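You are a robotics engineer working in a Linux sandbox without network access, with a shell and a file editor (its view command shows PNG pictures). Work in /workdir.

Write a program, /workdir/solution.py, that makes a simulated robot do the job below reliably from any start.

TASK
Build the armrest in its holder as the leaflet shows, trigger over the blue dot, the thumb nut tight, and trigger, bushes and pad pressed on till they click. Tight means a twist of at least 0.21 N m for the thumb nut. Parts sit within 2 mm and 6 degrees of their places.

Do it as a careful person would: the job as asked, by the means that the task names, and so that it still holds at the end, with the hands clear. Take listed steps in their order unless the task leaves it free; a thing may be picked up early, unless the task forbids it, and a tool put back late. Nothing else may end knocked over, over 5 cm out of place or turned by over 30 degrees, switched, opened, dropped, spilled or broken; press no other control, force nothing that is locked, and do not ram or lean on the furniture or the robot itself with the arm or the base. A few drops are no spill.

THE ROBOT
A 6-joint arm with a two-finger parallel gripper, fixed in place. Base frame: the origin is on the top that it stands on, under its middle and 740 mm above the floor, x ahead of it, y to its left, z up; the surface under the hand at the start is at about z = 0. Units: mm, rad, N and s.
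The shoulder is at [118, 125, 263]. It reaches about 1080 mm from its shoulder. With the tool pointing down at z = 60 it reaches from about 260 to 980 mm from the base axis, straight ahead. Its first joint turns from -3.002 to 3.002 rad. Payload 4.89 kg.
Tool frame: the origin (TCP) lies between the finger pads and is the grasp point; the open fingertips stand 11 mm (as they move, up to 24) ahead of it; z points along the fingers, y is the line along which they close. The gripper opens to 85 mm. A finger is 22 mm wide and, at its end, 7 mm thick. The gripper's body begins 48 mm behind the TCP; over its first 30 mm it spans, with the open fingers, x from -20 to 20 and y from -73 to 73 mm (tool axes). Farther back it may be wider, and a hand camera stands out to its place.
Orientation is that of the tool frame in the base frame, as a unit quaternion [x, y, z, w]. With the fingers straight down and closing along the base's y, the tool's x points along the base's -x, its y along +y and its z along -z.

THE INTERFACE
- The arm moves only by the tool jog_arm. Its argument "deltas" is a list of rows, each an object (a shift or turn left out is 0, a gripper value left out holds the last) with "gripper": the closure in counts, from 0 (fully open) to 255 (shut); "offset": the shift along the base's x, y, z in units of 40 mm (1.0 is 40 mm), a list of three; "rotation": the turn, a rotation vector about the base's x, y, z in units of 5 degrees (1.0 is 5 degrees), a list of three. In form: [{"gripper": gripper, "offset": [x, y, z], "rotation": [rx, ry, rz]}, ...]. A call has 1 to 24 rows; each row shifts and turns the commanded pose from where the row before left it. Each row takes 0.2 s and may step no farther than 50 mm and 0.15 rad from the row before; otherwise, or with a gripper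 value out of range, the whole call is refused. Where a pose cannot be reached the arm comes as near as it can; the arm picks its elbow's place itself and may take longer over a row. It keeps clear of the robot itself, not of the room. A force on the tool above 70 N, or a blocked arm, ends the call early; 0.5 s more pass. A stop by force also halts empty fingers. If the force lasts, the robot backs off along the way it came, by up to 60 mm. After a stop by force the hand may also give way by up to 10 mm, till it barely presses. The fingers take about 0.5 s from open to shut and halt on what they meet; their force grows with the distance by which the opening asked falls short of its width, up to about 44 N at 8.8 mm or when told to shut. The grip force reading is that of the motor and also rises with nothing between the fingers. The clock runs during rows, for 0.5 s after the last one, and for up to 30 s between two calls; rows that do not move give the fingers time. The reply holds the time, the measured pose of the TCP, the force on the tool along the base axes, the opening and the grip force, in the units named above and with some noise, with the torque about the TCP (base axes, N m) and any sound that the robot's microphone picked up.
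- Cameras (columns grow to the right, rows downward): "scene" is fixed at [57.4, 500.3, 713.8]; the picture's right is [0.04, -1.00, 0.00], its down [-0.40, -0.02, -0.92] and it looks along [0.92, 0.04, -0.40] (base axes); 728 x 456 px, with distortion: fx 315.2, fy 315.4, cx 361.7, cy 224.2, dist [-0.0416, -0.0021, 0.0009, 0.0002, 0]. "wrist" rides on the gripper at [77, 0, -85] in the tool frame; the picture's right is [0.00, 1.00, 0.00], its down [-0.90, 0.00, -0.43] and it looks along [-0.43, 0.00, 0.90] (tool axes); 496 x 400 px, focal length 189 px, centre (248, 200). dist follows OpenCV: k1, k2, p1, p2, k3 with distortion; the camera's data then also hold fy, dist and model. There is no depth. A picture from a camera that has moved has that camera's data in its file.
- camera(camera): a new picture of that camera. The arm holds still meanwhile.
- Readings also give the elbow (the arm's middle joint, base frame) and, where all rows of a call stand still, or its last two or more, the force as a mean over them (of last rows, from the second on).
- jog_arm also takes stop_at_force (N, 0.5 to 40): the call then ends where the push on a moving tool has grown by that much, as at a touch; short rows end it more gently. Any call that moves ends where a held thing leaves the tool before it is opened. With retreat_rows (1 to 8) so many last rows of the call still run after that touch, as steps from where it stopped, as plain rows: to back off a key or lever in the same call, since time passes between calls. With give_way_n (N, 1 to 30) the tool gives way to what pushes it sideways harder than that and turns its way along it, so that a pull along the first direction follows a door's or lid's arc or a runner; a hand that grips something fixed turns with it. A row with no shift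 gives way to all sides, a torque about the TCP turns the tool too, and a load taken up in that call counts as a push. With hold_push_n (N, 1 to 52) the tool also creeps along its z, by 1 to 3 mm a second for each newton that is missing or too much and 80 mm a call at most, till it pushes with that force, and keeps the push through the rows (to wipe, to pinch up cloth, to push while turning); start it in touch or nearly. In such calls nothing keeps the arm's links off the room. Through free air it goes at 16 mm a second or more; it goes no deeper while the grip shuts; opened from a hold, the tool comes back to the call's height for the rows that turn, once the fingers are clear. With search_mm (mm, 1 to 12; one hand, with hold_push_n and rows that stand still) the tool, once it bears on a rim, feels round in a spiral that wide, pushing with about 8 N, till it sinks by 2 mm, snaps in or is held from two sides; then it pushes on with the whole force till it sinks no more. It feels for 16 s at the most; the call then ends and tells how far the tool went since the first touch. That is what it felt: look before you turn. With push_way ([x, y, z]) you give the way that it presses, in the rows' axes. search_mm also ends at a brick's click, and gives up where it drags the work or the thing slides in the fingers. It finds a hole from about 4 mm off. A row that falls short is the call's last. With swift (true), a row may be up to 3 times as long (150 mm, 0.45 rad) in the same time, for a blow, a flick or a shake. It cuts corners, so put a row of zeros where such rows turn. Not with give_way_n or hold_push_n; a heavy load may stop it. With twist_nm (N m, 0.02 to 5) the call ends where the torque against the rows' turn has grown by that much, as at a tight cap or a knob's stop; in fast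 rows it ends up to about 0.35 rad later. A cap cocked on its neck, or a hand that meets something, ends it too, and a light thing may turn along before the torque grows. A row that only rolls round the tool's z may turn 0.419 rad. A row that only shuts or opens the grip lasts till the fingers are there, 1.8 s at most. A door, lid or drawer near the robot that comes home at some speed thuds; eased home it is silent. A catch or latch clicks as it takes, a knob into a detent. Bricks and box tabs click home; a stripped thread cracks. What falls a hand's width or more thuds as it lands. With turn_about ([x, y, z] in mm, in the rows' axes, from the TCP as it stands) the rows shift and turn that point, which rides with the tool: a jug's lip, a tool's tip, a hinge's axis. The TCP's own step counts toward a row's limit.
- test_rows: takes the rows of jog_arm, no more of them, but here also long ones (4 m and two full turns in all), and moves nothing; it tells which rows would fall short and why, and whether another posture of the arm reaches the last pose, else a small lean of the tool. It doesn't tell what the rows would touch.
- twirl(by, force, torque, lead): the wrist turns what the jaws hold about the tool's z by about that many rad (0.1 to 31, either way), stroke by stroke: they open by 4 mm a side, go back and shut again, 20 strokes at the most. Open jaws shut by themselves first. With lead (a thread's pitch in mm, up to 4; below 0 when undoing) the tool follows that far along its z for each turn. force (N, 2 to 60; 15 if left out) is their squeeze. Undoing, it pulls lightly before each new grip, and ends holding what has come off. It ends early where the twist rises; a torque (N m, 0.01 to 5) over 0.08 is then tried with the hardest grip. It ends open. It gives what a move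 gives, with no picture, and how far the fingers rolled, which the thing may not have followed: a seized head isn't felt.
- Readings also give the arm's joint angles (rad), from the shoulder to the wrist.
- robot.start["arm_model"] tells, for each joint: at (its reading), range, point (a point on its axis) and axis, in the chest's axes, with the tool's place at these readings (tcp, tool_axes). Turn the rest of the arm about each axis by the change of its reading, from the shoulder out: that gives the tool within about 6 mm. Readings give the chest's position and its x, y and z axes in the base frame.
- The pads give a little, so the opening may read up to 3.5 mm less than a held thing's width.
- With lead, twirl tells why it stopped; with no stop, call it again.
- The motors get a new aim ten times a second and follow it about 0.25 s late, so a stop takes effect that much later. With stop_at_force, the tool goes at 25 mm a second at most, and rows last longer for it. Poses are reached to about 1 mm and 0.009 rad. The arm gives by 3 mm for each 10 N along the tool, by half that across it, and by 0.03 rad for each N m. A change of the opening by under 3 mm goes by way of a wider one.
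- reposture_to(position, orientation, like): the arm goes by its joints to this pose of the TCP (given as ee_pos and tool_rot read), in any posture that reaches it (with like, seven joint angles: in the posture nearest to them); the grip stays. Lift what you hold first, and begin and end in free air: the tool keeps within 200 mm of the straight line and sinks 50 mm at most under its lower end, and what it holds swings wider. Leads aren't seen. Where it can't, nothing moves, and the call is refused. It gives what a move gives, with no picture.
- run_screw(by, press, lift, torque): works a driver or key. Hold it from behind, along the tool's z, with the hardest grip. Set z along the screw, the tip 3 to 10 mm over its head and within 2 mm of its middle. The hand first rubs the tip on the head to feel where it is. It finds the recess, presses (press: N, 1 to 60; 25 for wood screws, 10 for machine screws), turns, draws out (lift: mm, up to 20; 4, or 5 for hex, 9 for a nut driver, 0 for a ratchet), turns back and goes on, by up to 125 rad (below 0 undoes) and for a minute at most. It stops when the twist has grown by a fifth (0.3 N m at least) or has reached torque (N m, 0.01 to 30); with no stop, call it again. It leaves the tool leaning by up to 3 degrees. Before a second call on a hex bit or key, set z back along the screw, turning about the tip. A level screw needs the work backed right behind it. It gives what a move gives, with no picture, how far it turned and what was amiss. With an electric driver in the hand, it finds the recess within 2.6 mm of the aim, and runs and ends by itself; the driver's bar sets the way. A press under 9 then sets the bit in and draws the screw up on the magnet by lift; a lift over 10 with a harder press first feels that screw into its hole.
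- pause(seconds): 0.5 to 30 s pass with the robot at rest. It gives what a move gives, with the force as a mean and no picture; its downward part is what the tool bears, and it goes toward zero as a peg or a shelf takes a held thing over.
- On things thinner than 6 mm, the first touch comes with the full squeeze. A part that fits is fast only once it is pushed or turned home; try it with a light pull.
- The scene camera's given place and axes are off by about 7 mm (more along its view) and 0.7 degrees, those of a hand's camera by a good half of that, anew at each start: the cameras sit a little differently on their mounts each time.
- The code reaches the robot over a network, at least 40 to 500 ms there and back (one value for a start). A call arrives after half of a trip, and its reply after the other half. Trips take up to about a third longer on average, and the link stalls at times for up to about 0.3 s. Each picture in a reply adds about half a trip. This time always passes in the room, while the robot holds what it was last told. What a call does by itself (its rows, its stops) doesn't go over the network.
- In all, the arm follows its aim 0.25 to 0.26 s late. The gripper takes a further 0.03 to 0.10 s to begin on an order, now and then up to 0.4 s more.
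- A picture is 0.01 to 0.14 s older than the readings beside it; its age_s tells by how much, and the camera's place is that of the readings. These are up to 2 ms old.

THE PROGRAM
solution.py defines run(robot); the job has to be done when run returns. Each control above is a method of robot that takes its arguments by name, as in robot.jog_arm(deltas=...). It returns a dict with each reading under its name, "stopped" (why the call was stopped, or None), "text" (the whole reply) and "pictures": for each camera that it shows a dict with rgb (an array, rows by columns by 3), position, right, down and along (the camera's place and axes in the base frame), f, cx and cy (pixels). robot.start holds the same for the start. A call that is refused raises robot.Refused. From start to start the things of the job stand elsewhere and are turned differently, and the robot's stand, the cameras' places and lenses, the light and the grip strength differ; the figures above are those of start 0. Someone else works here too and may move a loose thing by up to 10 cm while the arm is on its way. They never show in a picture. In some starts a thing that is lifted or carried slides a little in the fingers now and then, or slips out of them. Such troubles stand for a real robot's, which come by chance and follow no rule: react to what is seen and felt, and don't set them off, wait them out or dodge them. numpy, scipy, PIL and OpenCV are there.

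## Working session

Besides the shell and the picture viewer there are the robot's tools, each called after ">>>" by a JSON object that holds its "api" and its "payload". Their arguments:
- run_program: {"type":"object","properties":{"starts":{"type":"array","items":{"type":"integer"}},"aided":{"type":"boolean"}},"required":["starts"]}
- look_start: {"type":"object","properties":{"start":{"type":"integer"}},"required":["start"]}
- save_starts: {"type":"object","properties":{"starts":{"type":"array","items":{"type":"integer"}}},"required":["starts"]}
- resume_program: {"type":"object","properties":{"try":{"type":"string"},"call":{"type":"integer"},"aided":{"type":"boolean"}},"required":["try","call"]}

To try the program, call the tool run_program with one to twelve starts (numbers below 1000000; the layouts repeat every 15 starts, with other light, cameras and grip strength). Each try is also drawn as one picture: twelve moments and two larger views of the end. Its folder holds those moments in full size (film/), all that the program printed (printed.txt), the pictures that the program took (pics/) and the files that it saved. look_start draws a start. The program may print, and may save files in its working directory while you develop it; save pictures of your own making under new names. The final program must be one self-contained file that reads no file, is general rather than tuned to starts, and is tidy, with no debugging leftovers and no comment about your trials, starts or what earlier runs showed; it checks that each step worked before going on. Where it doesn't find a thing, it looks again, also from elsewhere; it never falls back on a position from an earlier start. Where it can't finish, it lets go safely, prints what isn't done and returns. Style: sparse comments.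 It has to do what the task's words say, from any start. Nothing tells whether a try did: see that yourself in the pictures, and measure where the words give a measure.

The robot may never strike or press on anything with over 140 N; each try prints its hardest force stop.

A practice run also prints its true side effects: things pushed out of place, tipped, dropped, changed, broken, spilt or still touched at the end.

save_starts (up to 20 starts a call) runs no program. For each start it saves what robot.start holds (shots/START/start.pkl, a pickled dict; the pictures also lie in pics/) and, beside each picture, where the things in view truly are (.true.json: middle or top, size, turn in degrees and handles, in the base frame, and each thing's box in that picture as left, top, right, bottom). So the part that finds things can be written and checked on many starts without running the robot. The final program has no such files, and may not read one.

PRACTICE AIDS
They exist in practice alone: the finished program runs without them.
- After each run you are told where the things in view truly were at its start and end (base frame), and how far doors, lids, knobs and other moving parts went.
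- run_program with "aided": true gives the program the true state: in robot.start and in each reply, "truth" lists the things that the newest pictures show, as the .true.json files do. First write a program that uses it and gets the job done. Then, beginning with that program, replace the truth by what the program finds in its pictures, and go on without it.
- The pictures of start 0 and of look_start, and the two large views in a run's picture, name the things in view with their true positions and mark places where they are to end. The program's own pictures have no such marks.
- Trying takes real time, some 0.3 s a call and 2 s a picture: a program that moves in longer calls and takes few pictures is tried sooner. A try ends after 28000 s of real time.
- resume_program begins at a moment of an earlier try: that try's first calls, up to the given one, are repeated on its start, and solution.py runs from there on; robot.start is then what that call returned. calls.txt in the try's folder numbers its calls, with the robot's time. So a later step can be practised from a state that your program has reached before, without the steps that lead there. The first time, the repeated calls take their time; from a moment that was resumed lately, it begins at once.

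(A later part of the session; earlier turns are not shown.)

```bash
cd /workdir; cat src/b_parts.py src/f_plan.py
```

```text
# ---------------------------------------------------------------- the things of the job
# A part's frame has its origin under its middle and z up, as it is built in. The holder's x
# points at the blue dot and the sleeve's x at the trigger's window.

BOARD_TOP = 12.0
PEG_TOP = 24.0
HOLDER_PLATE_TOP = 8.0
SOCKET_TOP = 40.0
HEAD_TOP = 87.0
STUD_TOP = 112.0
WINDOW_X, PLUNGER_X, PIN_X, DOT_X = 80.0, 28.0, 50.0, 47.0


def block(x0, x1, y0, y1, z0, z1, colour=None):
    return prism(rectangle(x1 - x0, y1 - y0, (x0 + x1) / 2, (y0 + y1) / 2), z0, z1, colour)


def peg(radius, x, y, z0, z1, colour=None):
    return prism(circle(radius, x, y, 12), z0, z1, colour)


def disc(radius, height, bore, colour):
    rims = [mark(circle(bore, count=16), height), mark(circle(bore, count=16), 0, -1)]
    return Shape([prism(circle(radius, count=28), 0.2, height - 0.1, colour)], rims, 2.0)


def column_shape():
    body, end = rectangle(45.6, 20.8, radius=3), rectangle(42.6, 17.8, radius=1.5)
    notches = [(np.array([[-6, 10.4 * side, z + rim], [6, 10.4 * side, z + rim]]), Y * side)
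               for side in (-1, 1) for z in range(30, 91, 10) for rim in (-1.2, 1.2)]
    return Shape([loft([(end, 0), (body, 1.5), (body, 118.5), (end, 120)], "steel")], notches)


def sleeve_shape():
    bars = [(68, 73.6, -14, 14), (86.4, 92, -14, 14), (73.6, 86.4, -14, -8.35), (73.6, 86.4, 8.35, 14)]
    solids = [prism(rectangle(57.4, 33.3, radius=4), 0, 72, "black"),
              block(-44.8, 68, -21.8, 21.8, 72, HEAD_TOP, "black"),
              peg(4, 0, 0, HEAD_TOP, STUD_TOP - 0.7, "steel")]
    solids += [block(*bar, 72, HEAD_TOP, "black") for bar in bars]
    return Shape(solids, [mark(circle(6.25, x), HEAD_TOP) for x in (-PLUNGER_X, PLUNGER_X)])


def trigger_shape():
    return Shape([prism(rectangle(11.6, 15.5), 0.3, 35, "blue"),
                  prism(rectangle(17.7, 23.5, radius=2.5), 35, 42.7, "blue")], spacing=2.0)


def plunger_shape():
    ball = loft([(circle(3.3, count=10), 12), (circle(2.3, count=10), 14), (circle(1, count=10), 15)], "steel")
    return Shape([prism(circle(5.9, count=20), 0.3, 12, "brass"), ball], spacing=1.5)


def plate_shape():
    holes = [mark(circle(r, x, count=14), z, up) for r, x in [(3.95, -PLUNGER_X), (4.55, 0), (3.95, PLUNGER_X)]
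             for z, up in [(7, 1), (0.2, -1)]]
    pins = [peg(4, x, 0, 7, 17.6, "steel") for x in (-PIN_X, PIN_X)]
    return Shape([block(-65, 65, -22, 22, 0.2, 7, "steel")] + pins, holes)


def pad_shape():
    steps = np.linspace(0, np.pi / 2, 4)
    levels = [(3 - 3 * np.sin(a), 3 - 3 * np.cos(a)) for a in steps]
    levels += [(10 - 10 * np.cos(a), 19 + 10 * np.sin(a)) for a in steps]
    body = loft([(rectangle(220 - 2 * i, 56 - 2 * i, radius=21 - i), z) for i, z in levels], "black")
    return Shape([body], [mark(rectangle(130, 30), 0, -1)], 5.0)


def holder_shape():
    solids = [block(-69.7, 69.7, -41.9, 41.9, 0.3, HOLDER_PLATE_TOP, "steel"),
              prism(rectangle(64.3, 39.3, radius=1.5), HOLDER_PLATE_TOP, SOCKET_TOP, "steel")]
    solids += [peg(4.9, x, y, HOLDER_PLATE_TOP, 10.3, "steel") for x in (-59, 59) for y in (-31.5, 31.5)]
    marks = [mark(circle(8, DOT_X), HOLDER_PLATE_TOP), mark(rectangle(49.5, 24.5), SOCKET_TOP)]
    return Shape(solids, marks, 4.0)


def parts_board_shape():
    solids = [block(-125, 125, -115, 115, 0.7, 11.5, "wood"), block(-101.5, -78.5, -93.5, -66.5, 11.5, 28, "wood")]
    for x, y, radius, shoulder, top in [(-90, -5, 7, 24, 28), (-30, -5, 8, 18, 23), (30, -5, 8, 18, 27),
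                                        (90, -5, 8, 18, 27), (90, -80, 9.5, 24, 29)]:
        solids += [peg(radius, x, y, 11.5, shoulder, "wood"), peg(3.4, x, y, shoulder, top, "wood")]
    for side in (-1, 1):
        solids += [peg(12, 30 * side, -80, 11.5, 15, "wood"),
                   block(40 * side - 5, 40 * side + 5, 60, 100, 11.5, 24, "wood")]
    return Shape(solids, spacing=6.0)


def sleeve_board_shape():
    return Shape([block(-125, 125, -110, 110, 0.7, 11.5, "wood"), block(56, 114, 43.5, 76.5, 11.5, 37, "wood")],
                 [mark(rectangle(48, 23, 85, 60), 37)], 6.0)


def leaflet_shape():
    return Shape([Solid([[x, y, z] for x in (-210, 210) for y, z in [(-96, 0), (56, 265), (60, 263), (96, 0)]],
                        "paper")], spacing=12.0)


def rest_poses(shape, symmetry, reversible):
    """The ways in which a shape can lie on the table, the upright one first."""
    volumes = [solid.hull.volume for solid in shape.solids]
    centre = np.average([solid.middle for solid in shape.solids], 0, volumes)
    hull, found = Solid(shape.corners), {}
    for plane in sorted(hull.planes, key=lambda plane: (round(plane[2], 3), -abs(plane[:2]).max())):
        down, height = plane[:3], -(centre @ plane[:3] + plane[3])
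        R = turn_between(down, -Z)
        foot = (hull.corners[np.abs(hull.corners @ down + plane[3]) < 0.05] - centre) @ R.T
        if -ConvexHull(foot[:, :2]).equations[:, 2].max() > 0.1 * height:
            x, y, z = np.round(down, 1)
            key = {0: (), 1: (x, y), 2: (abs(x), abs(y))}[symmetry] + (abs(z) if reversible else z,)
            found.setdefault(key, pose(height * Z - R @ centre, R))
    return list(found.values())


class Kind:
    """A sort of thing. Its symmetry is 1, 2 (a half turn about z) or 0 (round)."""

    def __init__(self, name, shape, symmetry, count=1, reversible=False, tumbles=True):
        self.name, self.shape, self.symmetry = name, shape, symmetry
        self.count, self.reversible = count, reversible
        self.colour = shape.solids[0].colour
        self.rests = rest_poses(shape, symmetry, reversible) if tumbles else [pose(-shape.middle * [1, 1, 0])]
        turns = np.linspace(0, 2 * np.pi, symmetry or 24, endpoint=False)
        self.flip = turned(np.eye(4), X * np.pi, shape.solids[0].middle)
        self.twins = np.array([pose(R=turn(Z * a)) @ T for T in [np.eye(4), self.flip][:1 + reversible] for a in turns])


COLUMN = Kind("column", column_shape(), 2, reversible=True)
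SLEEVE = Kind("sleeve", sleeve_shape(), 1)
TRIGGER = Kind("trigger", trigger_shape(), 2)
PLUNGER = Kind("ball plunger", plunger_shape(), 0, count=2)
RING = Kind("glide ring", disc(17.9, 4, 4.6, "white"), 0, reversible=True)
PLATE = Kind("swivel plate", plate_shape(), 2)
WASHER = Kind("washer", disc(11.8, 2.5, 4.8, "steel"), 0, reversible=True)
NUT = Kind("thumb nut", disc(14, 12, 4.6, "brass"), 0)
BUSH = Kind("pad bush", disc(14.9, 16, 4.4, "orange"), 0, count=2)
PAD = Kind("arm pad", pad_shape(), 2)
PAD.rests[-1][2, 3] -= 2.5  # on its back it sinks into its soft top
PARTS = [COLUMN, SLEEVE, TRIGGER, PLUNGER, RING, PLATE, WASHER, NUT, BUSH, PAD]
SLABS = [PLATE, PAD]
TWO_FACED = [NUT, BUSH]  # they look alike from both ends, but may catch only one way up

HOLDER = Kind("holder", holder_shape(), 1, tumbles=False)
PARTS_BOARD = Kind("parts board", parts_board_shape(), 1, tumbles=False)
SLEEVE_BOARD = Kind("sleeve board", sleeve_board_shape(), 1, tumbles=False)
BOARDS = [PARTS_BOARD, SLEEVE_BOARD]
LEAFLET = Kind("leaflet", leaflet_shape(), 1, tumbles=False)
TIN = Kind("grease tin", Shape([prism(circle(44), 0, 72, "tin")], spacing=6.0), 0, tumbles=False)
CARTON = Kind("carton", Shape([block(-70, 70, -50, 50, 0, 70, "wood")], spacing=6.0), 2, tumbles=False)
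STRAYS = [TIN, CARTON]
BYSTANDERS = [LEAFLET] + STRAYS
STAND = Kind("robot stand", Shape([block(-108, 165, -221, 128, 62, 101, "black"), peg(32, -75, -172, 101, 1200)],
                                  spacing=100.0), 1, tumbles=False)


class Thing:
    def __init__(self, kind, T):
        self.kind, self.shape, self.pose = kind, kind.shape, T
        self.built_in, self.moves, self.grips_tried = False, 0, []

    @property
    def middle(self):
        return apply(self.pose, self.shape.middle)

    @property
    def up(self):
        return self.pose[:3, 2]

    @property
    def corners(self):
        return apply(self.pose, self.shape.corners)

    def distance(self, points, within=25.0):
        """Distance of each point from the thing; exact only up to the given range."""
        result = np.full(len(points), float(within))
        local = apply(inverse(self.pose), points)
        near = np.flatnonzero(((local > self.shape.low - within) & (local < self.shape.high + within)).all(1))
        local = local[near]
        for solid in self.shape.solids if len(near) else []:
            close = norm(local - solid.middle) < solid.radius + within
            if close.any():
                result[near[close]] = np.minimum(result[near[close]], solid.distance(local[close]))
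        return result

    def span(self, places):
        """The thing's lowest and highest z over each place; the wrong way round where it is not there."""
        low, high = np.full(len(places), np.inf), np.full(len(places), -np.inf)
        for solid in self.shape.solids:
            normals = solid.planes[:, :3] @ self.pose[:3, :3].T
            rise = np.where(np.abs(normals[:, 2]) < 1e-6, 1e-6, normals[:, 2])
            z = (normals @ self.pose[:3, 3] - solid.planes[:, 3] - places[:, :2] @ normals[:, :2].T) / rise
            bottom, top = z[:, rise < 0].max(1), z[:, rise > 0].min(1)
            hit = top > bottom
            low[hit], high[hit] = np.minimum(low, bottom)[hit], np.maximum(high, top)[hit]
        return low, high

    def hides(self, points, eye):
        back = inverse(self.pose)
        return self.shape.hides(apply(back, points), apply(back, eye))


# ---------------------------------------------------------------- planning paths and views

def spread(poses, points):
    """The points as they stand at each of the poses."""
    return points @ np.swapaxes(poses[..., :3, :3], -1, -2) + poses[..., None, :3, 3]


def skin(shape, spacing=7.0):
    """Points all over a shape."""
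    points = [shape.points[::max(1, len(shape.points) // 120)]]
    for solid in shape.solids:
        low, high = solid.corners.min(0), solid.corners.max(0)
        grid = np.array(list(itertools.product(*[np.linspace(a + 0.01, b - 0.01, 2 + int((b - a) / spacing))
                                                 for a, b in zip(low, high)])))
        points.append(grid[(solid.distance(grid) <= 0) & (solid.distance(grid) > -spacing / 2)])
    return np.vstack(points)


SKINS = {kind: skin(kind.shape) for kind in PARTS}
SLIDE, HOVER = 12.0, 25.0


def backed(tools, distance):
    return tools @ pose(-Z * distance)


def line_distance(points, a, b):
    t = np.clip(np.sum((points - a) * (b - a), -1) / np.sum((b - a) ** 2, -1), 0, 1)
    return norm(points - a - t[..., None] * (b - a))


def clear_of_itself(tools, q, width):
    """Whether the hand and the forearm keep as far from the robot's own body as it demands."""
    elbow, end, corner, _ = np.moveaxis(arm_chain(q)[1], -2, 0)[:, :, None]
    centres, radii, _ = hand_balls(width)
    some = (radii > 10) | (np.arange(len(radii)) % 7 == 0)
    hand, radii, on_camera = spread(tools, centres[some]), radii[some], centres[some, 0] > 50
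    arm, thickness = (balls[..., 3:15, :] if balls.ndim > 1 else balls[3:15] for balls in arm_balls(q))
    foot, (plate, pole) = SHOULDER * [1, 1, 0.4], STAND.shape.solids
    spare = [line_distance(arm, foot, SHOULDER) - thickness - 113,
             line_distance(hand, foot, SHOULDER) - radii - 98,
             line_distance(hand, SHOULDER + corner - end, elbow + corner - end) - radii - np.where(on_camera, 88, 98),
             (line_distance(hand, elbow, end) - radii - 92)[:, on_camera],
             plate.distance(hand) - radii - 12, plate.distance(arm) - thickness - 27,
             pole.distance(arm) - thickness - 20]
    return np.hstack(spare).min(1) > 0


class Room:
    """Everything that the robot knows to be around it."""

    def __init__(self):
        self.stand = Thing(STAND, np.eye(4))
        self.things = []
        self.walls = np.zeros((0, 4))
        self.table = None
        self.unknown_below = 0.0

    def all(self, kind):
        return [thing for thing in self.things if thing.kind is kind]

    def one(self, kind):
        return next(iter(self.all(kind)), None)

    def loose(self, kinds=PARTS):
        return [thing for thing in self.things if thing.kind in kinds and not thing.built_in]

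    def changed(self, without=(), adding=()):
        room = copy.copy(self)
        room.things = [thing for thing in self.things if thing not in without] + list(adding)
        return room

    def gaps(self, points, radii, ignore=(), within=25.0):
        """For balls in the base frame, each one's gap to the table, the walls and the things."""
        flat, radii = points.reshape(-1, 3), np.broadcast_to(radii, points.shape[:-1]).ravel()
        reach = within + radii.max()
        distance = np.minimum(flat[:, 2] - self.unknown_below, reach)
        for wall in self.walls:
            distance = np.minimum(distance, flat @ wall[:3] + wall[3])
        low, high = flat.min(0) - reach, flat.max(0) + reach
        for thing in self.things + [self.stand]:
            corners = thing.corners
            if thing not in ignore and (corners.max(0) > low).all() and (corners.min(0) < high).all():
                margin = 8.0 if thing.kind in BYSTANDERS else 0.0
                distance = np.minimum(distance, thing.distance(flat, reach + margin) - margin)
        return np.minimum(distance - radii, within).reshape(points.shape[:-1])

    def hand_gap(self, tools, width, ignore=(), within=25.0, excused=False):
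        """The least gap of the hand and arm at each tool pose; far below zero if out of range and not excused."""
        q = joints_for(tools)
        result = np.full(len(tools), -100.0)
        ok = allowed(q)
        ok[ok] = clear_of_itself(tools[ok], q[ok], width)
        ok |= excused & np.isfinite(q).all(1)
        if ok.any():
            centres, radii, _ = hand_balls(width)
            big = radii > 10
            result[ok] = np.minimum.reduce([
                self.gaps(spread(tools[ok], centres[~big]), radii[~big], ignore, within).min(1),
                self.gaps(spread(tools[ok], centres[big]), radii[big], ignore, within + 3).min(1) - 3,
                self.gaps(*arm_balls(q[ok]), ignore, within + 5).min(1) - 5])
        return result

    def gap(self, tools, width, load=None, within=25.0, excused=False):
        """The same with a held part, given as (thing, its pose in the tool frame), which may slide down."""
        if load is None:
            return self.hand_gap(tools, width, (), within, excused)
        thing, held = load
        points = spread(tools @ held, SKINS[thing.kind])
        part = self.gaps(np.hstack([points, points - SLIDE * Z]), 0.0, [thing], within).min(1)
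        return np.minimum(part, self.hand_gap(tools, width, [thing], within, excused))


def joint_line(a, b):
    """Tool poses on the straight line between two sets of joint angles, a row apart."""
    tools = arm_chain(a + np.linspace(0, 1, 12)[:, None] * (b - a))[0]
    swing = max(norm(turn_of(q[:3, :3] @ p[:3, :3].T)) for p, q in zip(tools, tools[1:]))
    count = int(np.ceil(11 * max(norm(np.diff(tools[:, :3, 3], axis=0)).max() / 44, swing / 0.135, 0.01)))
    return arm_chain(a + np.linspace(0, 1, 3 * count + 1)[1:, None] * (b - a))[0]


def raised(tool, height):
    """Joint angles that put the tool at this height, drawn in toward the base as far as needed."""
    inward = -unit((tool[:3, 3] - SHOULDER) * [1, 1, 0])
    for back in (0, 15, 40, 80, 140, -30, -80):
        q = joints_for(shifted(tool, Z * max(0, height - tool[2, 3]) + inward * back))
        if allowed(q):
            return q
    return None


def side_steps(room, tool, width, load):
    """If something overhangs the hand at this pose, the best places beside it from which it can rise."""
    above = np.array([shifted(tool, Z * z) for z in range(0, 170, 12)])
    above = above[allowed(joints_for(above))]
    if len(above) < 3 or room.gap(above[2:], width, load).min() > 7:
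        return []
    found = []
    for around, length in itertools.product(range(0, 360, 45), (25, 60, 110)):
        step = turn(Z * around * DEG) @ X * length
        way = np.array([shifted(tool, t * step) for t in (0.25, 0.5, 0.75)] + list(shifted(above, step)))
        found.append((room.gap(way, width, load, 14.0).min() - length / 40, shifted(tool, step)))
    return [place for _, place in sorted(found, key=lambda entry: -entry[0])[:2]]


def routes_between(start, goal, outs, backs):
    """Lists of joint angles to pass through, the simplest first. Outs and backs are poses near the ends."""
    yield []
    high = max(start[2, 3], goal[2, 3])
    for out, back in itertools.product(outs, backs):
        before, after = [joints_for(out)] * (out is not start), [joints_for(back)] * (back is not goal)
        for height in [high, high + 30, high + 70, max(high + 110, 250), 330, 420]:
            first, last = raised(out, height), raised(back, height)
            ways = [[first], [last], [first, last]]
            if first is not None and last is not None:
                ways += [[first, np.r_[first[:5], last[5]], last], [first, np.r_[last[:5], first[5]], last]]
            for way in ways:
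                if all(q is not None and allowed(q) for q in before + way + after):
                    yield before + way + after
    middle = (joints_for(start) + joints_for(goal)) / 2
    for height, veer in itertools.product((high + 60, 330), (0, -0.4, 0.4)):
        way = [raised(outs[0], height), np.array([middle[0] + veer, 0.1, 1.9, 2, np.pi / 2, middle[5]]),
               raised(backs[0], height)]
        if all(q is not None for q in way):
            yield [joints_for(outs[0])] * (outs[0] is not start) + way + [joints_for(backs[0])] * (backs[0] is not goal)


def plan_path(room, start, goal, width, load=None):
    """Tool poses that lead from start to goal clear of everything, or None."""
    a, b = joints_for(start), joints_for(goal)
    ends = room.gap(np.array([start, goal]), width, load, 14.0, True) - 1.5
    if not allowed(b) or ends.min() < -100:
        return None
    outs, backs = (side_steps(room, end, width, load) + [end, backed(end, 90)] for end in (start, goal))
    for margin in (14.0, 6.0, 2.0):
        for route in routes_between(start, goal, outs, backs):
            stops = [a] + route + [b]
            legs = [joint_line(p, q) for p, q in zip(stops, stops[1:]) if p is a or norm(p - q) > 1e-4]
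            tools = np.concatenate(legs)
            away = norm(tools[:, None, :3, 3] - [start[:3, 3], goal[:3, 3]])
            need, near = (ends + margin / 70 * away).min(1).clip(None, margin), away.min(1) < [20, 60][not allowed(a)]
            if all((room.gap(tools[k::3], width, load, 16.0, near[k::3]) >= need[k::3]).all() for k in (1, 0, 2)):
                return [tool for leg in legs for tool in [*leg[2::3], leg[-1]]][:-1]
    return None


def camera_at(eye, target, upward, lift=0.0):
    """The tool pose that aims the camera at a point, which then shows above the picture's middle."""
    along = unit(target - eye)
    right = unit(np.cross(along, upward))
    axes = turn(-right * lift) @ np.column_stack([right, np.cross(along, right), along])
    return pose(eye, axes) @ inverse(CAMERA_MOUNT)


def plan_views(room, tool, target, distance, count, width=WIDE, taken=()):
    """Tool poses for pictures of a point from well-spread directions, in the order to take them."""
    tools, rays, costs = [], [], []
    for height, around, extra in itertools.product((80, 62, 48, 35), range(0, 360, 30), (0, 45, 110, 200)):
        out = turn(Z * around * DEG) @ X
        ray = np.cos(height * DEG) * out + np.sin(height * DEG) * Z
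        for roll in (0, 70, -70):
            tools.append(camera_at(target + ray * (distance + extra), target, turn(Z * roll * DEG) @ out, 8 * DEG))
            rays.append(ray)
            costs.append(extra / 60 + abs(height - 62) / 50 + abs(roll) / 300)
    tools, rays, costs = np.array(tools), np.array(rays), np.array(costs)
    ok = np.flatnonzero(allowed(joints_for(tools)))
    ok = ok[room.hand_gap(tools[ok], width, within=14.0) > 12] if len(ok) else ok
    tools, rays, costs = tools[ok], rays[ok], costs[ok]
    sight = target + rays[:, None] * np.arange(20, 150, 8.0)[:, None]
    for thing in room.things if len(ok) else []:
        if thing.distance(target[None])[0] > 6:
            costs += 2.0 * (thing.distance(sight.reshape(-1, 3), 10.0).reshape(len(rays), -1).min(1) < 6)
    chosen, taken, q, joints = [], list(taken), joints_for(tool), joints_for(tools)
    for _ in range(count if len(ok) else 0):
        apart = np.min([angle_between(rays, ray) for ray in taken] + [np.full(len(rays), 50 * DEG)], 0)
        best = np.argmin(costs + 0.25 * np.abs(joints - q).max(1) - apart / (12 * DEG))
        chosen.append(tools[best])
        taken.append(rays[best])
        q = joints[best]
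    return chosen


def plan_survey(room, tool, points, height, farthest, count, width, inset=-50.0):
    """Tool poses for up to so many pictures that between them show each point from several sides."""
    lattice = room.table.grid(110.0)
    tools = []
    for place, pitch, roll in itertools.product(lattice, (-20, 10, 40), range(-150, 151, 60)):
        heading = turn(Z * np.arctan2(place[1], place[0] - SHOULDER[0]))
        R = heading @ turn(-Y * pitch * DEG) @ turn(Z * roll * DEG) @ DOWN
        tools.append(pose(place + Z * height - R @ CAMERA_MOUNT[:3, 3], R))
    tools = np.array(tools)
    tools = tools[allowed(joints_for(tools))]
    tools = tools[(room.table.inset(backed(tools, HAND_LENGTH)[:, :3, 3]) > inset)
                  & (room.table.inset(tools[:, :3, 3]) > inset)]
    tools = tools[room.hand_gap(tools, width, within=16.0) > 15]
    cameras, joints = tools @ CAMERA_MOUNT, joints_for(tools)
    rays = points - cameras[:, None, :3, 3]
    x, y, z = np.moveaxis(rays @ cameras[:, :3, :3], -1, 0)
    worth = (np.abs(x) < 1.2 * z) * (y > -0.95 * z) * (y < 0.3 * z) * np.clip(3 - 3 * norm(rays) / farthest, 0, 1)
    rays, need, chosen, q = unit(rays), np.ones(len(points)), [], joints_for(tool)
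    for _ in range(count if len(tools) else 0):
        gain = worth @ need
        best = np.argmax(gain / (1 + 0.1 * np.abs(joints - q).max(1)))
        if gain[best] < 0.012 * len(points):
            break
        chosen.append(best)
        need, q = need * (1 - 0.7 * worth[best]), joints[best]
        alike = np.clip(1 - np.arccos(np.clip(np.sum(rays * rays[best], -1), -1, 1)) / (30 * DEG), 0, 1)
        worth = worth * (1 - alike * worth[best])
    ordered, q = [], joints_for(tool)
    while chosen:
        nearest = min(chosen, key=lambda k: np.abs((joints[k] - q) * [3, 3, 3, 1, 1, 1]).max())
        chosen.remove(nearest)
        ordered.append(tools[nearest])
        q = joints[nearest]
    return ordered
```

```bash
cd /workdir; cat src/e_find.py
```

```text
# ---------------------------------------------------------------- finding things

def seen_at(view, image, points):
    """A picture's values where it shows these points, and whether it shows them."""
    pixels = view.project(points)
    shown = view.shows(pixels)
    at = np.where(shown[..., None], pixels + 0.5, 0).astype(int)
    return image[at[..., 1], at[..., 0]], shown


class Table:
    """The rectangle of the green table top, as far as the pictures show it."""

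    def __init__(self, views):
        x, y = np.meshgrid(np.arange(-600, 1800, 8.0), np.arange(-1500, 1500, 8.0))
        points, votes = np.dstack([x, y, 0 * x]), np.zeros(x.shape)
        for view in views:
            solid = ndimage.binary_opening(view.green, np.ones((5, 5)))
            values, shown = seen_at(view, solid, points)
            votes += shown * (values - 0.45)
        green = ndimage.binary_opening(votes > 0, iterations=2)
        labels, count = ndimage.label(ndimage.binary_closing(green, iterations=3))
        sizes = np.bincount(labels[green], minlength=count + 1)[1:]
        if not count or sizes.max() < 500:
            raise Setback("the table is not in sight")
        keep = np.isin(labels, 1 + np.flatnonzero(sizes > 0.15 * sizes.max()))
        centre, size, angle = cv2.minAreaRect(points[keep][:, :2].astype(np.float32))
        self.pose, self.half = pose([*centre, 0], turn(Z * angle * DEG)), np.array(size) / 2

    def inset(self, points):
        """How far inside the table's outline each point lies."""
        return (self.half - np.abs(apply(inverse(self.pose), points)[..., :2])).min(-1)

    def grid(self, spacing):
        xs, ys = (np.arange(-int(h / spacing), int(h / spacing) + 1) * spacing for h in self.half)
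        return apply(self.pose, at_height(np.array(list(itertools.product(xs, ys))), 0))

    def walls(self, views):
        """Planes beyond those edges of the table where no floor shows and the robot does not stand."""
        planes = []
        for axis, side in itertools.product((0, 1), (1, -1)):
            out, along = side * self.pose[:3, axis], self.pose[:3, 1 - axis]
            edge = self.pose[:3, 3] + out * self.half[axis]
            strip = np.array([edge + out * d + along * t * self.half[1 - axis]
                              for d in (90, 130, 170) for t in np.linspace(-0.9, 0.9, 30)])
            dim = np.concatenate([values[shown] for values, shown in (seen_at(v, v.dim, strip) for v in views)])
            floor = len(dim) > 20 and dim.mean() > 0.4
            if not floor and (edge - SHOULDER) @ out > 200:
                planes.append([*-out, edge @ out + 15])
        return np.array(planes).reshape(-1, 4)


LIKELY, SURE = 0.45, 0.72

# Things whose outline and colour don't tell which way round they stand.
TWO_WAY = [HOLDER, PARTS_BOARD, SLEEVE_BOARD]

# How far a pixel of each of COLOURS speaks for a thing of some material.
LIKENESS = {
    "wood": [-1, 1, 0, 0.5, 0, 0, 0, -0.2, -0.2],
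    "brass": [-0.4, -0.15, 1, -0.6, -0.6, -0.1, -0.2, -0.1, 0],
    "orange": [-1, -0.5, -1, 1, -1, -0.3, -0.5, -1, -1],
    "blue": [-1, -1, -1, -1, 1, -0.3, -0.5, -0.3, -1],
    "black": [-1, -1, -1, -1, -0.5, 1, 1, -0.2, -1],
    "steel": [-1, -0.7, -0.3, -0.3, -0.3, -0.2, 0.3, 1, 0.7],
    "white": [-1, -0.7, -1, -1, -1, -1, -1, 0.2, 1],
    "tin": [-1, -1, -1, -1, 1, 0, 0.3, 1, 1],
    "paper": [-1, -0.5, 0, 0, 0, 0.5, 0.8, 1, 1],
}


def silhouette(view, thing):
    mask = np.zeros(view.hand.shape, np.uint8)
    for solid in thing.shape.solids:
        corners = apply(thing.pose, solid.corners)
        between = (corners[:, None] + np.linspace(0, 1, 9)[:, None, None, None] * (corners - corners[:, None]))
        points = between.reshape(-1, 3) if solid.radius > 100 else corners
        points = points[(points - view.eye) @ view.camera[:3, 2] > 20]
        if len(points):
            cv2.fillConvexPoly(mask, cv2.convexHull(np.round(view.project(points)).astype(np.int32)), 1)
    return cv2.dilate(mask, np.ones((3, 3), np.uint8)) > 0


def off_table(view, table):
    """The pixels whose rays miss the table."""
    u, v = np.meshgrid(*(np.arange(0, n, 4) + 1.5 - c for n, c in zip(view.size, view.centre)))
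    rays = np.dstack([u, v, np.full(u.shape, view.f)]) @ view.camera[:3, :3].T
    ground = view.eye + rays * view.eye[2] / np.maximum(-rays[..., 2:], 1e-3)
    return np.kron(table.inset(ground) < 22, np.ones((4, 4), bool))[:view.size[1], :view.size[0]]


class Evidence:
    """What some pictures say for a thing of one colour, leaving out the given pixels."""

    def __init__(self, colour, views, masks):
        self.layers = []
        for view, mask in zip(views, masks):
            values = np.array(LIKENESS[colour], np.float32)[view.colours]
            values = cv2.GaussianBlur(np.where(mask, np.minimum(values, 0) * (view.colours == 0), values), (0, 0), 0.7)
            shown = (view.hand == 0).astype(np.float32)
            lens = np.array([[view.f, 0, view.centre[0]], [0, view.f, view.centre[1]], [0, 0, 1]])
            self.layers.append((lens @ inverse(view.camera)[:3], cv2.merge([values * shown, shown])))

    def at(self, points):
        """A value from -1 to 1 for each point, with near pictures counting most."""
        count = points.size // 3
        flat = np.resize(points.astype(np.float32), (count // 256 + 1, 256, 3))
        total = np.zeros(flat.shape[:2] + (2,), np.float32)
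        for matrix, image in self.layers:
            u, v, depth = cv2.split(cv2.transform(flat, matrix))
            scale = 1 / np.maximum(depth, 20)
            share = np.minimum(1.5, 300 * scale) * (depth > 20)
            total += cv2.remap(image, u * scale, v * scale, cv2.INTER_LINEAR) * cv2.merge([share, share])
        return (total[..., 0] / (total[..., 1] + 0.4)).ravel()[:count].reshape(points.shape[:-1])


class Probe:
    """Points of a thing that must show its colour, and for some kinds points round it that must not."""

    def __init__(self, kind, T, count=45):
        thing = Thing(kind, T)
        low, high = thing.corners.min(0), thing.corners.max(0)
        steps = np.clip(np.sqrt(count * (high - low)[:2] / (high - low)[1::-1]).round(), 3, 20).astype(int)
        places = np.array(list(itertools.product(*[a + (b - a) * (np.arange(n) + 0.5) / n
                                                   for a, b, n in zip(low, high, steps)])))
        places = places + 0.7 * (places - (low + high)[:2] / 2) / steps
        bottom, top = thing.span(places)
        hit = top > bottom
        mirrors = kind.colour in ("steel", "wood", "paper")
        shares = [1.0] if mirrors else [0.2, 0.5] if kind is PLUNGER else [0.15, 1.0]
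        inside = apply(inverse(T), np.vstack([np.column_stack([places[hit], (1 - k) * bottom[hit] + k * top[hit]])
                                              for k in shares]))
        around = np.zeros((0, 3))
        if kind in (RING, WASHER):
            inside = inside[norm(inside[:, :2]) > 4.5]
            around = at_height(circle(kind.shape.high[0] + 5, count=12), kind.shape.middle[2])
        if kind is LEAFLET:
            around = np.array([[x, -108, 0] for x in range(-200, 201, 40)]
                              + [[x, y, 1.7 * (y + 96)] for x in (-225, 225) for y in (-96, -85, -74, -63)])
        share = 0.7 if len(around) else 1.0
        self.points = np.vstack([inside, around])
        self.weights = np.r_[np.full(len(inside), share / len(inside)), np.full(len(around), share - 1) / len(around)]

    def score(self, evidence, places, R):
        return evidence.at(places[:, None] + self.points @ np.swapaxes(R, -1, -2)) @ self.weights


def floors(room, kind, spots):
    """The spots at each height at which a thing of this kind might lie."""
    if kind not in PARTS:
        return spots
    tops = np.max([0 * spots[:, 2]] + [thing.span(spots)[1] for thing in room.things if thing.built_in], 0)
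    on_armrest = (spots + tops[:, None] * Z)[tops > 0]
    return np.concatenate([spots + Z * lift for lift in (0, BOARD_TOP, PEG_TOP)] + [on_armrest])


def rough_poses(kind, evidence, room, centre, radius):
    """Poses from a lattice that suit the colours best, as (score, pose, probe)."""
    found, table = [], room.table
    alike = kind.reversible or kind in TWO_FACED
    for rest in (rest for rest in kind.rests if not alike or rest[2, 2] > -0.99):
        probe, extent = Probe(kind, rest), np.ptp(apply(rest, kind.shape.corners), axis=0)
        spots = table.grid(np.clip(0.25 * extent[:2].min(), 4, 30))
        near = (norm(spots[:, :2] - centre[:2]) < radius) & ((norm(spots) < 1300) | (kind not in PARTS))
        spots = floors(room, kind, spots[near])
        lying = apply(rest, probe.points)
        values = evidence.at(spots + Z * np.median(lying[norm(lying[:, :2]) < 0.4 * extent[:2].max(), 2]))
        if kind in (RING, WASHER):
            spots = spots[values > -0.6]
            values = np.concatenate([probe.score(evidence, some + rest[:3, 3], rest[:3, :3])
                                     for some in np.array_split(spots, 1 + len(spots) // 5000)])
        best = np.argsort(-values)[:250 if extent.max() < 60 else 500]
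        spots = spots[best[values[best] > -0.1]]
        upright = abs(rest[2, 2]) > 0.99
        half = (kind.symmetry == 2 or kind in TWO_WAY) and upright or alike and abs(rest[2, 2]) < 0.01
        yaws = range(0, 180 if half else 360, 10 if extent.max() > 60 else 30) if kind.symmetry or not upright else [0]
        for yaw in yaws if len(spots) else []:
            T = pose(R=table.pose[:3, :3] @ turn(Z * yaw * DEG)) @ rest
            scores = probe.score(evidence, spots + T[:3, 3], T[:3, :3])
            if kind is LEAFLET:
                scores -= table.inset(spots[:, None] + apply(T, kind.shape.corners)).min(1) < -30
            found += [(scores[k], shifted(T, spots[k]), probe) for k in np.argsort(-scores)[:25]]
    return sorted(found, key=lambda entry: -entry[0])


def slanted_poses(kind, evidence, near):
    """The same at any slant round one place, for a part that lies across other things."""
    shape, rng, size, margin = kind.shape, np.random.default_rng(0), 81, 25
    step, cells = shape.radius / 18, np.moveaxis(np.indices([size] * 3), 0, -1)
    grid = near + step * (cells - size // 2)
    values = np.where(grid[..., 2] > -step, evidence.at(grid), -1).astype(np.float32)
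    points = rng.uniform(shape.low, shape.high, (3000, 3))
    points = points[shape.contains(points)][:90]
    core, strides, inner = points.mean(0), np.array([size * size, size, 1]), np.s_[margin:-margin:2]
    spots = cells[inner, inner, inner].reshape(-1, 3) @ strides
    spots = spots[np.argsort(-ndimage.gaussian_filter(values, 2.5).ravel()[spots])[:150]]
    found = []
    for R in Rotation.from_quat(rng.standard_normal((3000 if kind.symmetry else 300, 4))).as_matrix():
        offsets = np.round((points - core) @ R.T / step).clip(-margin, margin).astype(int) @ strides
        scores = values.ravel()[spots[:, None] + offsets].mean(1)
        found.append((scores.max(), pose(grid.reshape(-1, 3)[spots[scores.argmax()]] - R @ core, R)))
    return [(score, T, Probe(kind, T)) for score, T in sorted(found, key=lambda entry: -entry[0])[:60]]


def polish(kind, T, probe, evidence, slanted):
    """Nudges a pose to where the colours fit best. Of parts that rest on a floor, only low ones are taken to tilt."""
    rng, middle, extent = np.random.default_rng(0), probe.points.mean(0), np.ptp(apply(T, kind.shape.corners), axis=0)
    reach, loose = np.clip(0.1 * kind.shape.radius, 2, 14), kind in PARTS
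    tilt = 8 * DEG * (slanted or loose and extent[2] < 1.4 * extent[:2].min())
    mean, sigma, centre = np.zeros(6), np.array([reach, reach, 4 * loose, tilt, tilt, 7 * DEG]), apply(T, middle)
    for _ in range(7):
        steps = mean + sigma * rng.standard_normal((90, 6))
        turns = Rotation.from_rotvec(steps[:, 3:]).as_matrix() @ T[:3, :3]
        scores = probe.score(evidence, centre + steps[:, :3] - turns @ middle, turns)
        elite = steps[np.argsort(0.05 * norm(steps[:, 3:5]) - scores)[:12]]
        mean, sigma = elite.mean(0), 0.3 * sigma + 0.8 * elite.std(0)
    return shifted(turned(T, mean[3:], centre), mean[:3])


def best_views(views, thing, count):
    worth = [view.shows(view.project(thing.corners)).mean() / norm(view.eye - thing.middle) for view in views]
    return [views[k] for k in np.argsort(worth)[::-1][:count] if worth[k] > 0]


def reaches_for(thing, views):
    """How far to look for edges in each round of a fit, in pixels."""
    scale = np.mean([view.f / norm(view.eye - thing.middle) for view in views] or [0])
    first = np.clip(scale * (40 if thing.kind is LEAFLET else 10 if thing.shape.radius > 80 else 4), 3, 12)
    return tuple(np.round(2 * np.geomspace(first, 2, 3 + (first > 5))) / 2)


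def ball_vote(thing, views, others):
    """From -1 to 1: whether a plunger's ends show as they should, the ball grey and the other end brass."""
    votes, weights = [0], [1e-6]
    for view, (z, side) in itertools.product(views, [(12.8, 1), (0, -1)]):
        points = apply(thing.pose, at_height(circle(1.3, count=8), z))
        (warm, shown), ray = seen_at(view, view.warm, points), view.eye - points[0]
        hidden = any(other.hides(points, view.eye).any() for other in in_front(thing, view, others))
        if shown.all() and not hidden and side * thing.up @ unit(ray) > 0.15:
            votes.append(side * (1 - 2 * warm.mean()))
            weights.append(side * thing.up @ unit(ray) / (ray @ ray))
    return np.average(votes, weights=weights)


class Finder:
    """Searches some pictures for one thing after another."""

    def __init__(self, views, room, ignore=()):
        self.views, self.room, self.known = views, room, []
        self.beyond = [off_table(view, room.table) for view in views]
        self.taken = [np.zeros_like(mask) for mask in self.beyond]
        self.boards = [np.zeros_like(mask) for mask in self.beyond]
        self.evidence = functools.lru_cache(1)(self.gather)
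        for thing in [room.stand] + room.things:
            if thing not in ignore:
                self.explain(thing)

    def explain(self, thing):
        """Marks the pixels that a known thing accounts for."""
        self.known.append(thing)
        alike = (np.array(LIKENESS[thing.kind.colour]) > 0) | (thing.kind in BYSTANDERS + [STAND])
        for view, mask in zip(self.views, self.boards if thing.kind in BOARDS else self.taken):
            mask |= silhouette(view, thing) & alike[view.colours]
        self.evidence.cache_clear()

    def gather(self, colour):
        grey = colour in ("black", "steel", "white", "tin")
        return Evidence(colour, self.views, [taken | beyond & grey | board & (colour == "wood") for taken, beyond, board
                                             in zip(self.taken, self.beyond, self.boards)])

    def unlikely(self, thing):
        """A penalty for a thing that floats, or is sunk into something."""
        points = apply(thing.pose, thing.shape.points)
        gap = np.min([points[:, 2]] + [other.distance(points) for other in self.known])
        return np.clip(0.03 * (abs(gap) - 4), 0, 0.3) * (thing.kind in PARTS)

    def judge(self, kind, T):
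        """Fits a thing to the edges, from a first guess, and returns it with its merit."""
        thing = Thing(kind, T)
        near = best_views(self.views, thing, 6)
        reaches = reaches_for(thing, near)
        if kind in PARTS:
            support = fit_lying(thing, near, reaches, self.known)
        else:
            fit([thing], near, reaches, LEVEL, self.known)
            support = edge_support(thing, near, self.known)
        over = Thing(kind, thing.pose @ kind.flip)
        if kind in SLABS + [PLUNGER] and support > 0.25:
            other = fit_lying(over, near, reaches[-2:], self.known)
            lead = ball_vote(over, near, self.known) - ball_vote(thing, near, self.known) if kind is PLUNGER else 0
            likeliest(thing, [thing.pose, over.pose] if abs(lead) < 0.7 else [(over if lead > 0 else thing).pose], near,
                      self.known)
            support = max(support, other)
        if kind in TWO_FACED and over.up[2] > 0.5:
            thing = over
        T = thing.pose
        colour = Probe(kind, T).score(self.evidence(kind.colour), T[None, :3, 3], T[:3, :3])[0]
        if kind is WASHER and any(other.kind in (PLATE, HOLDER) and other.distance(thing.corners).min() < 3
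                                  for other in self.known):
            colour = max(colour, 0.5)
        return thing, 0.5 * colour + support + 0.08 * (thing.up[2] > 0.9) - self.unlikely(thing)

    def best_of(self, kind, rough, tries, slanted=False):
        found, tried = [(None, 0.0)], []
        for score, T, probe in rough:
            middle = apply(T, kind.shape.middle)
            if len(tried) >= tries or score < rough[0][0] - 0.45:
                break
            if any(norm(middle - other) < 0.5 * kind.shape.radius and angle_between(T[2, :3], R[2]) < 0.3
                   and (kind.symmetry == 0 or angle_between(T[0, :3], R[0]) < 0.6) for other, R in tried):
                continue
            tried.append((middle, T[:3, :3]))
            T = polish(kind, T, probe, self.evidence(kind.colour), slanted)
            found += [self.judge(kind, guess) for guess in ([T, T @ HALF_TURN] if kind in TWO_WAY else [T])]
        return max(found, key=lambda entry: entry[1])

    def search(self, kind, centre=np.zeros(3), radius=np.inf, tries=6):
        """The thing of this kind that the pictures bear out best, if any, and its merit."""
        evidence = self.evidence(kind.colour)
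        found = [self.best_of(kind, rough_poses(kind, evidence, self.room, centre, radius), tries)]
        thing, merit = found[0]
        if kind in PARTS and 0.2 < merit < SURE + 0.1:
            found.append(self.shaken(*self.best_of(kind, slanted_poses(kind, evidence, thing.middle), 10, True)))
        return max(found, key=lambda entry: entry[1])

    def shaken(self, thing, merit):
        """Fits again from random places near the best one so far, since a fit may catch on the wrong edges."""
        rng = np.random.default_rng(0)
        for _ in range(16):
            if not 0.35 < merit < SURE + 0.15:
                break
            shift, rotation = rng.normal(0, [[0.04 * thing.shape.radius], [6 * DEG]], (2, 3))
            trial = Thing(thing.kind, shifted(turned(thing.pose, rotation, thing.middle), shift))
            near = best_views(self.views, trial, 4)
            fit([trial], near, [1.5 * reaches_for(trial, near)[0]] * 2, FREE, self.known)
            thing, merit = max((thing, merit), self.judge(thing.kind, trial.pose), key=lambda entry: entry[1])
        return thing, merit
```

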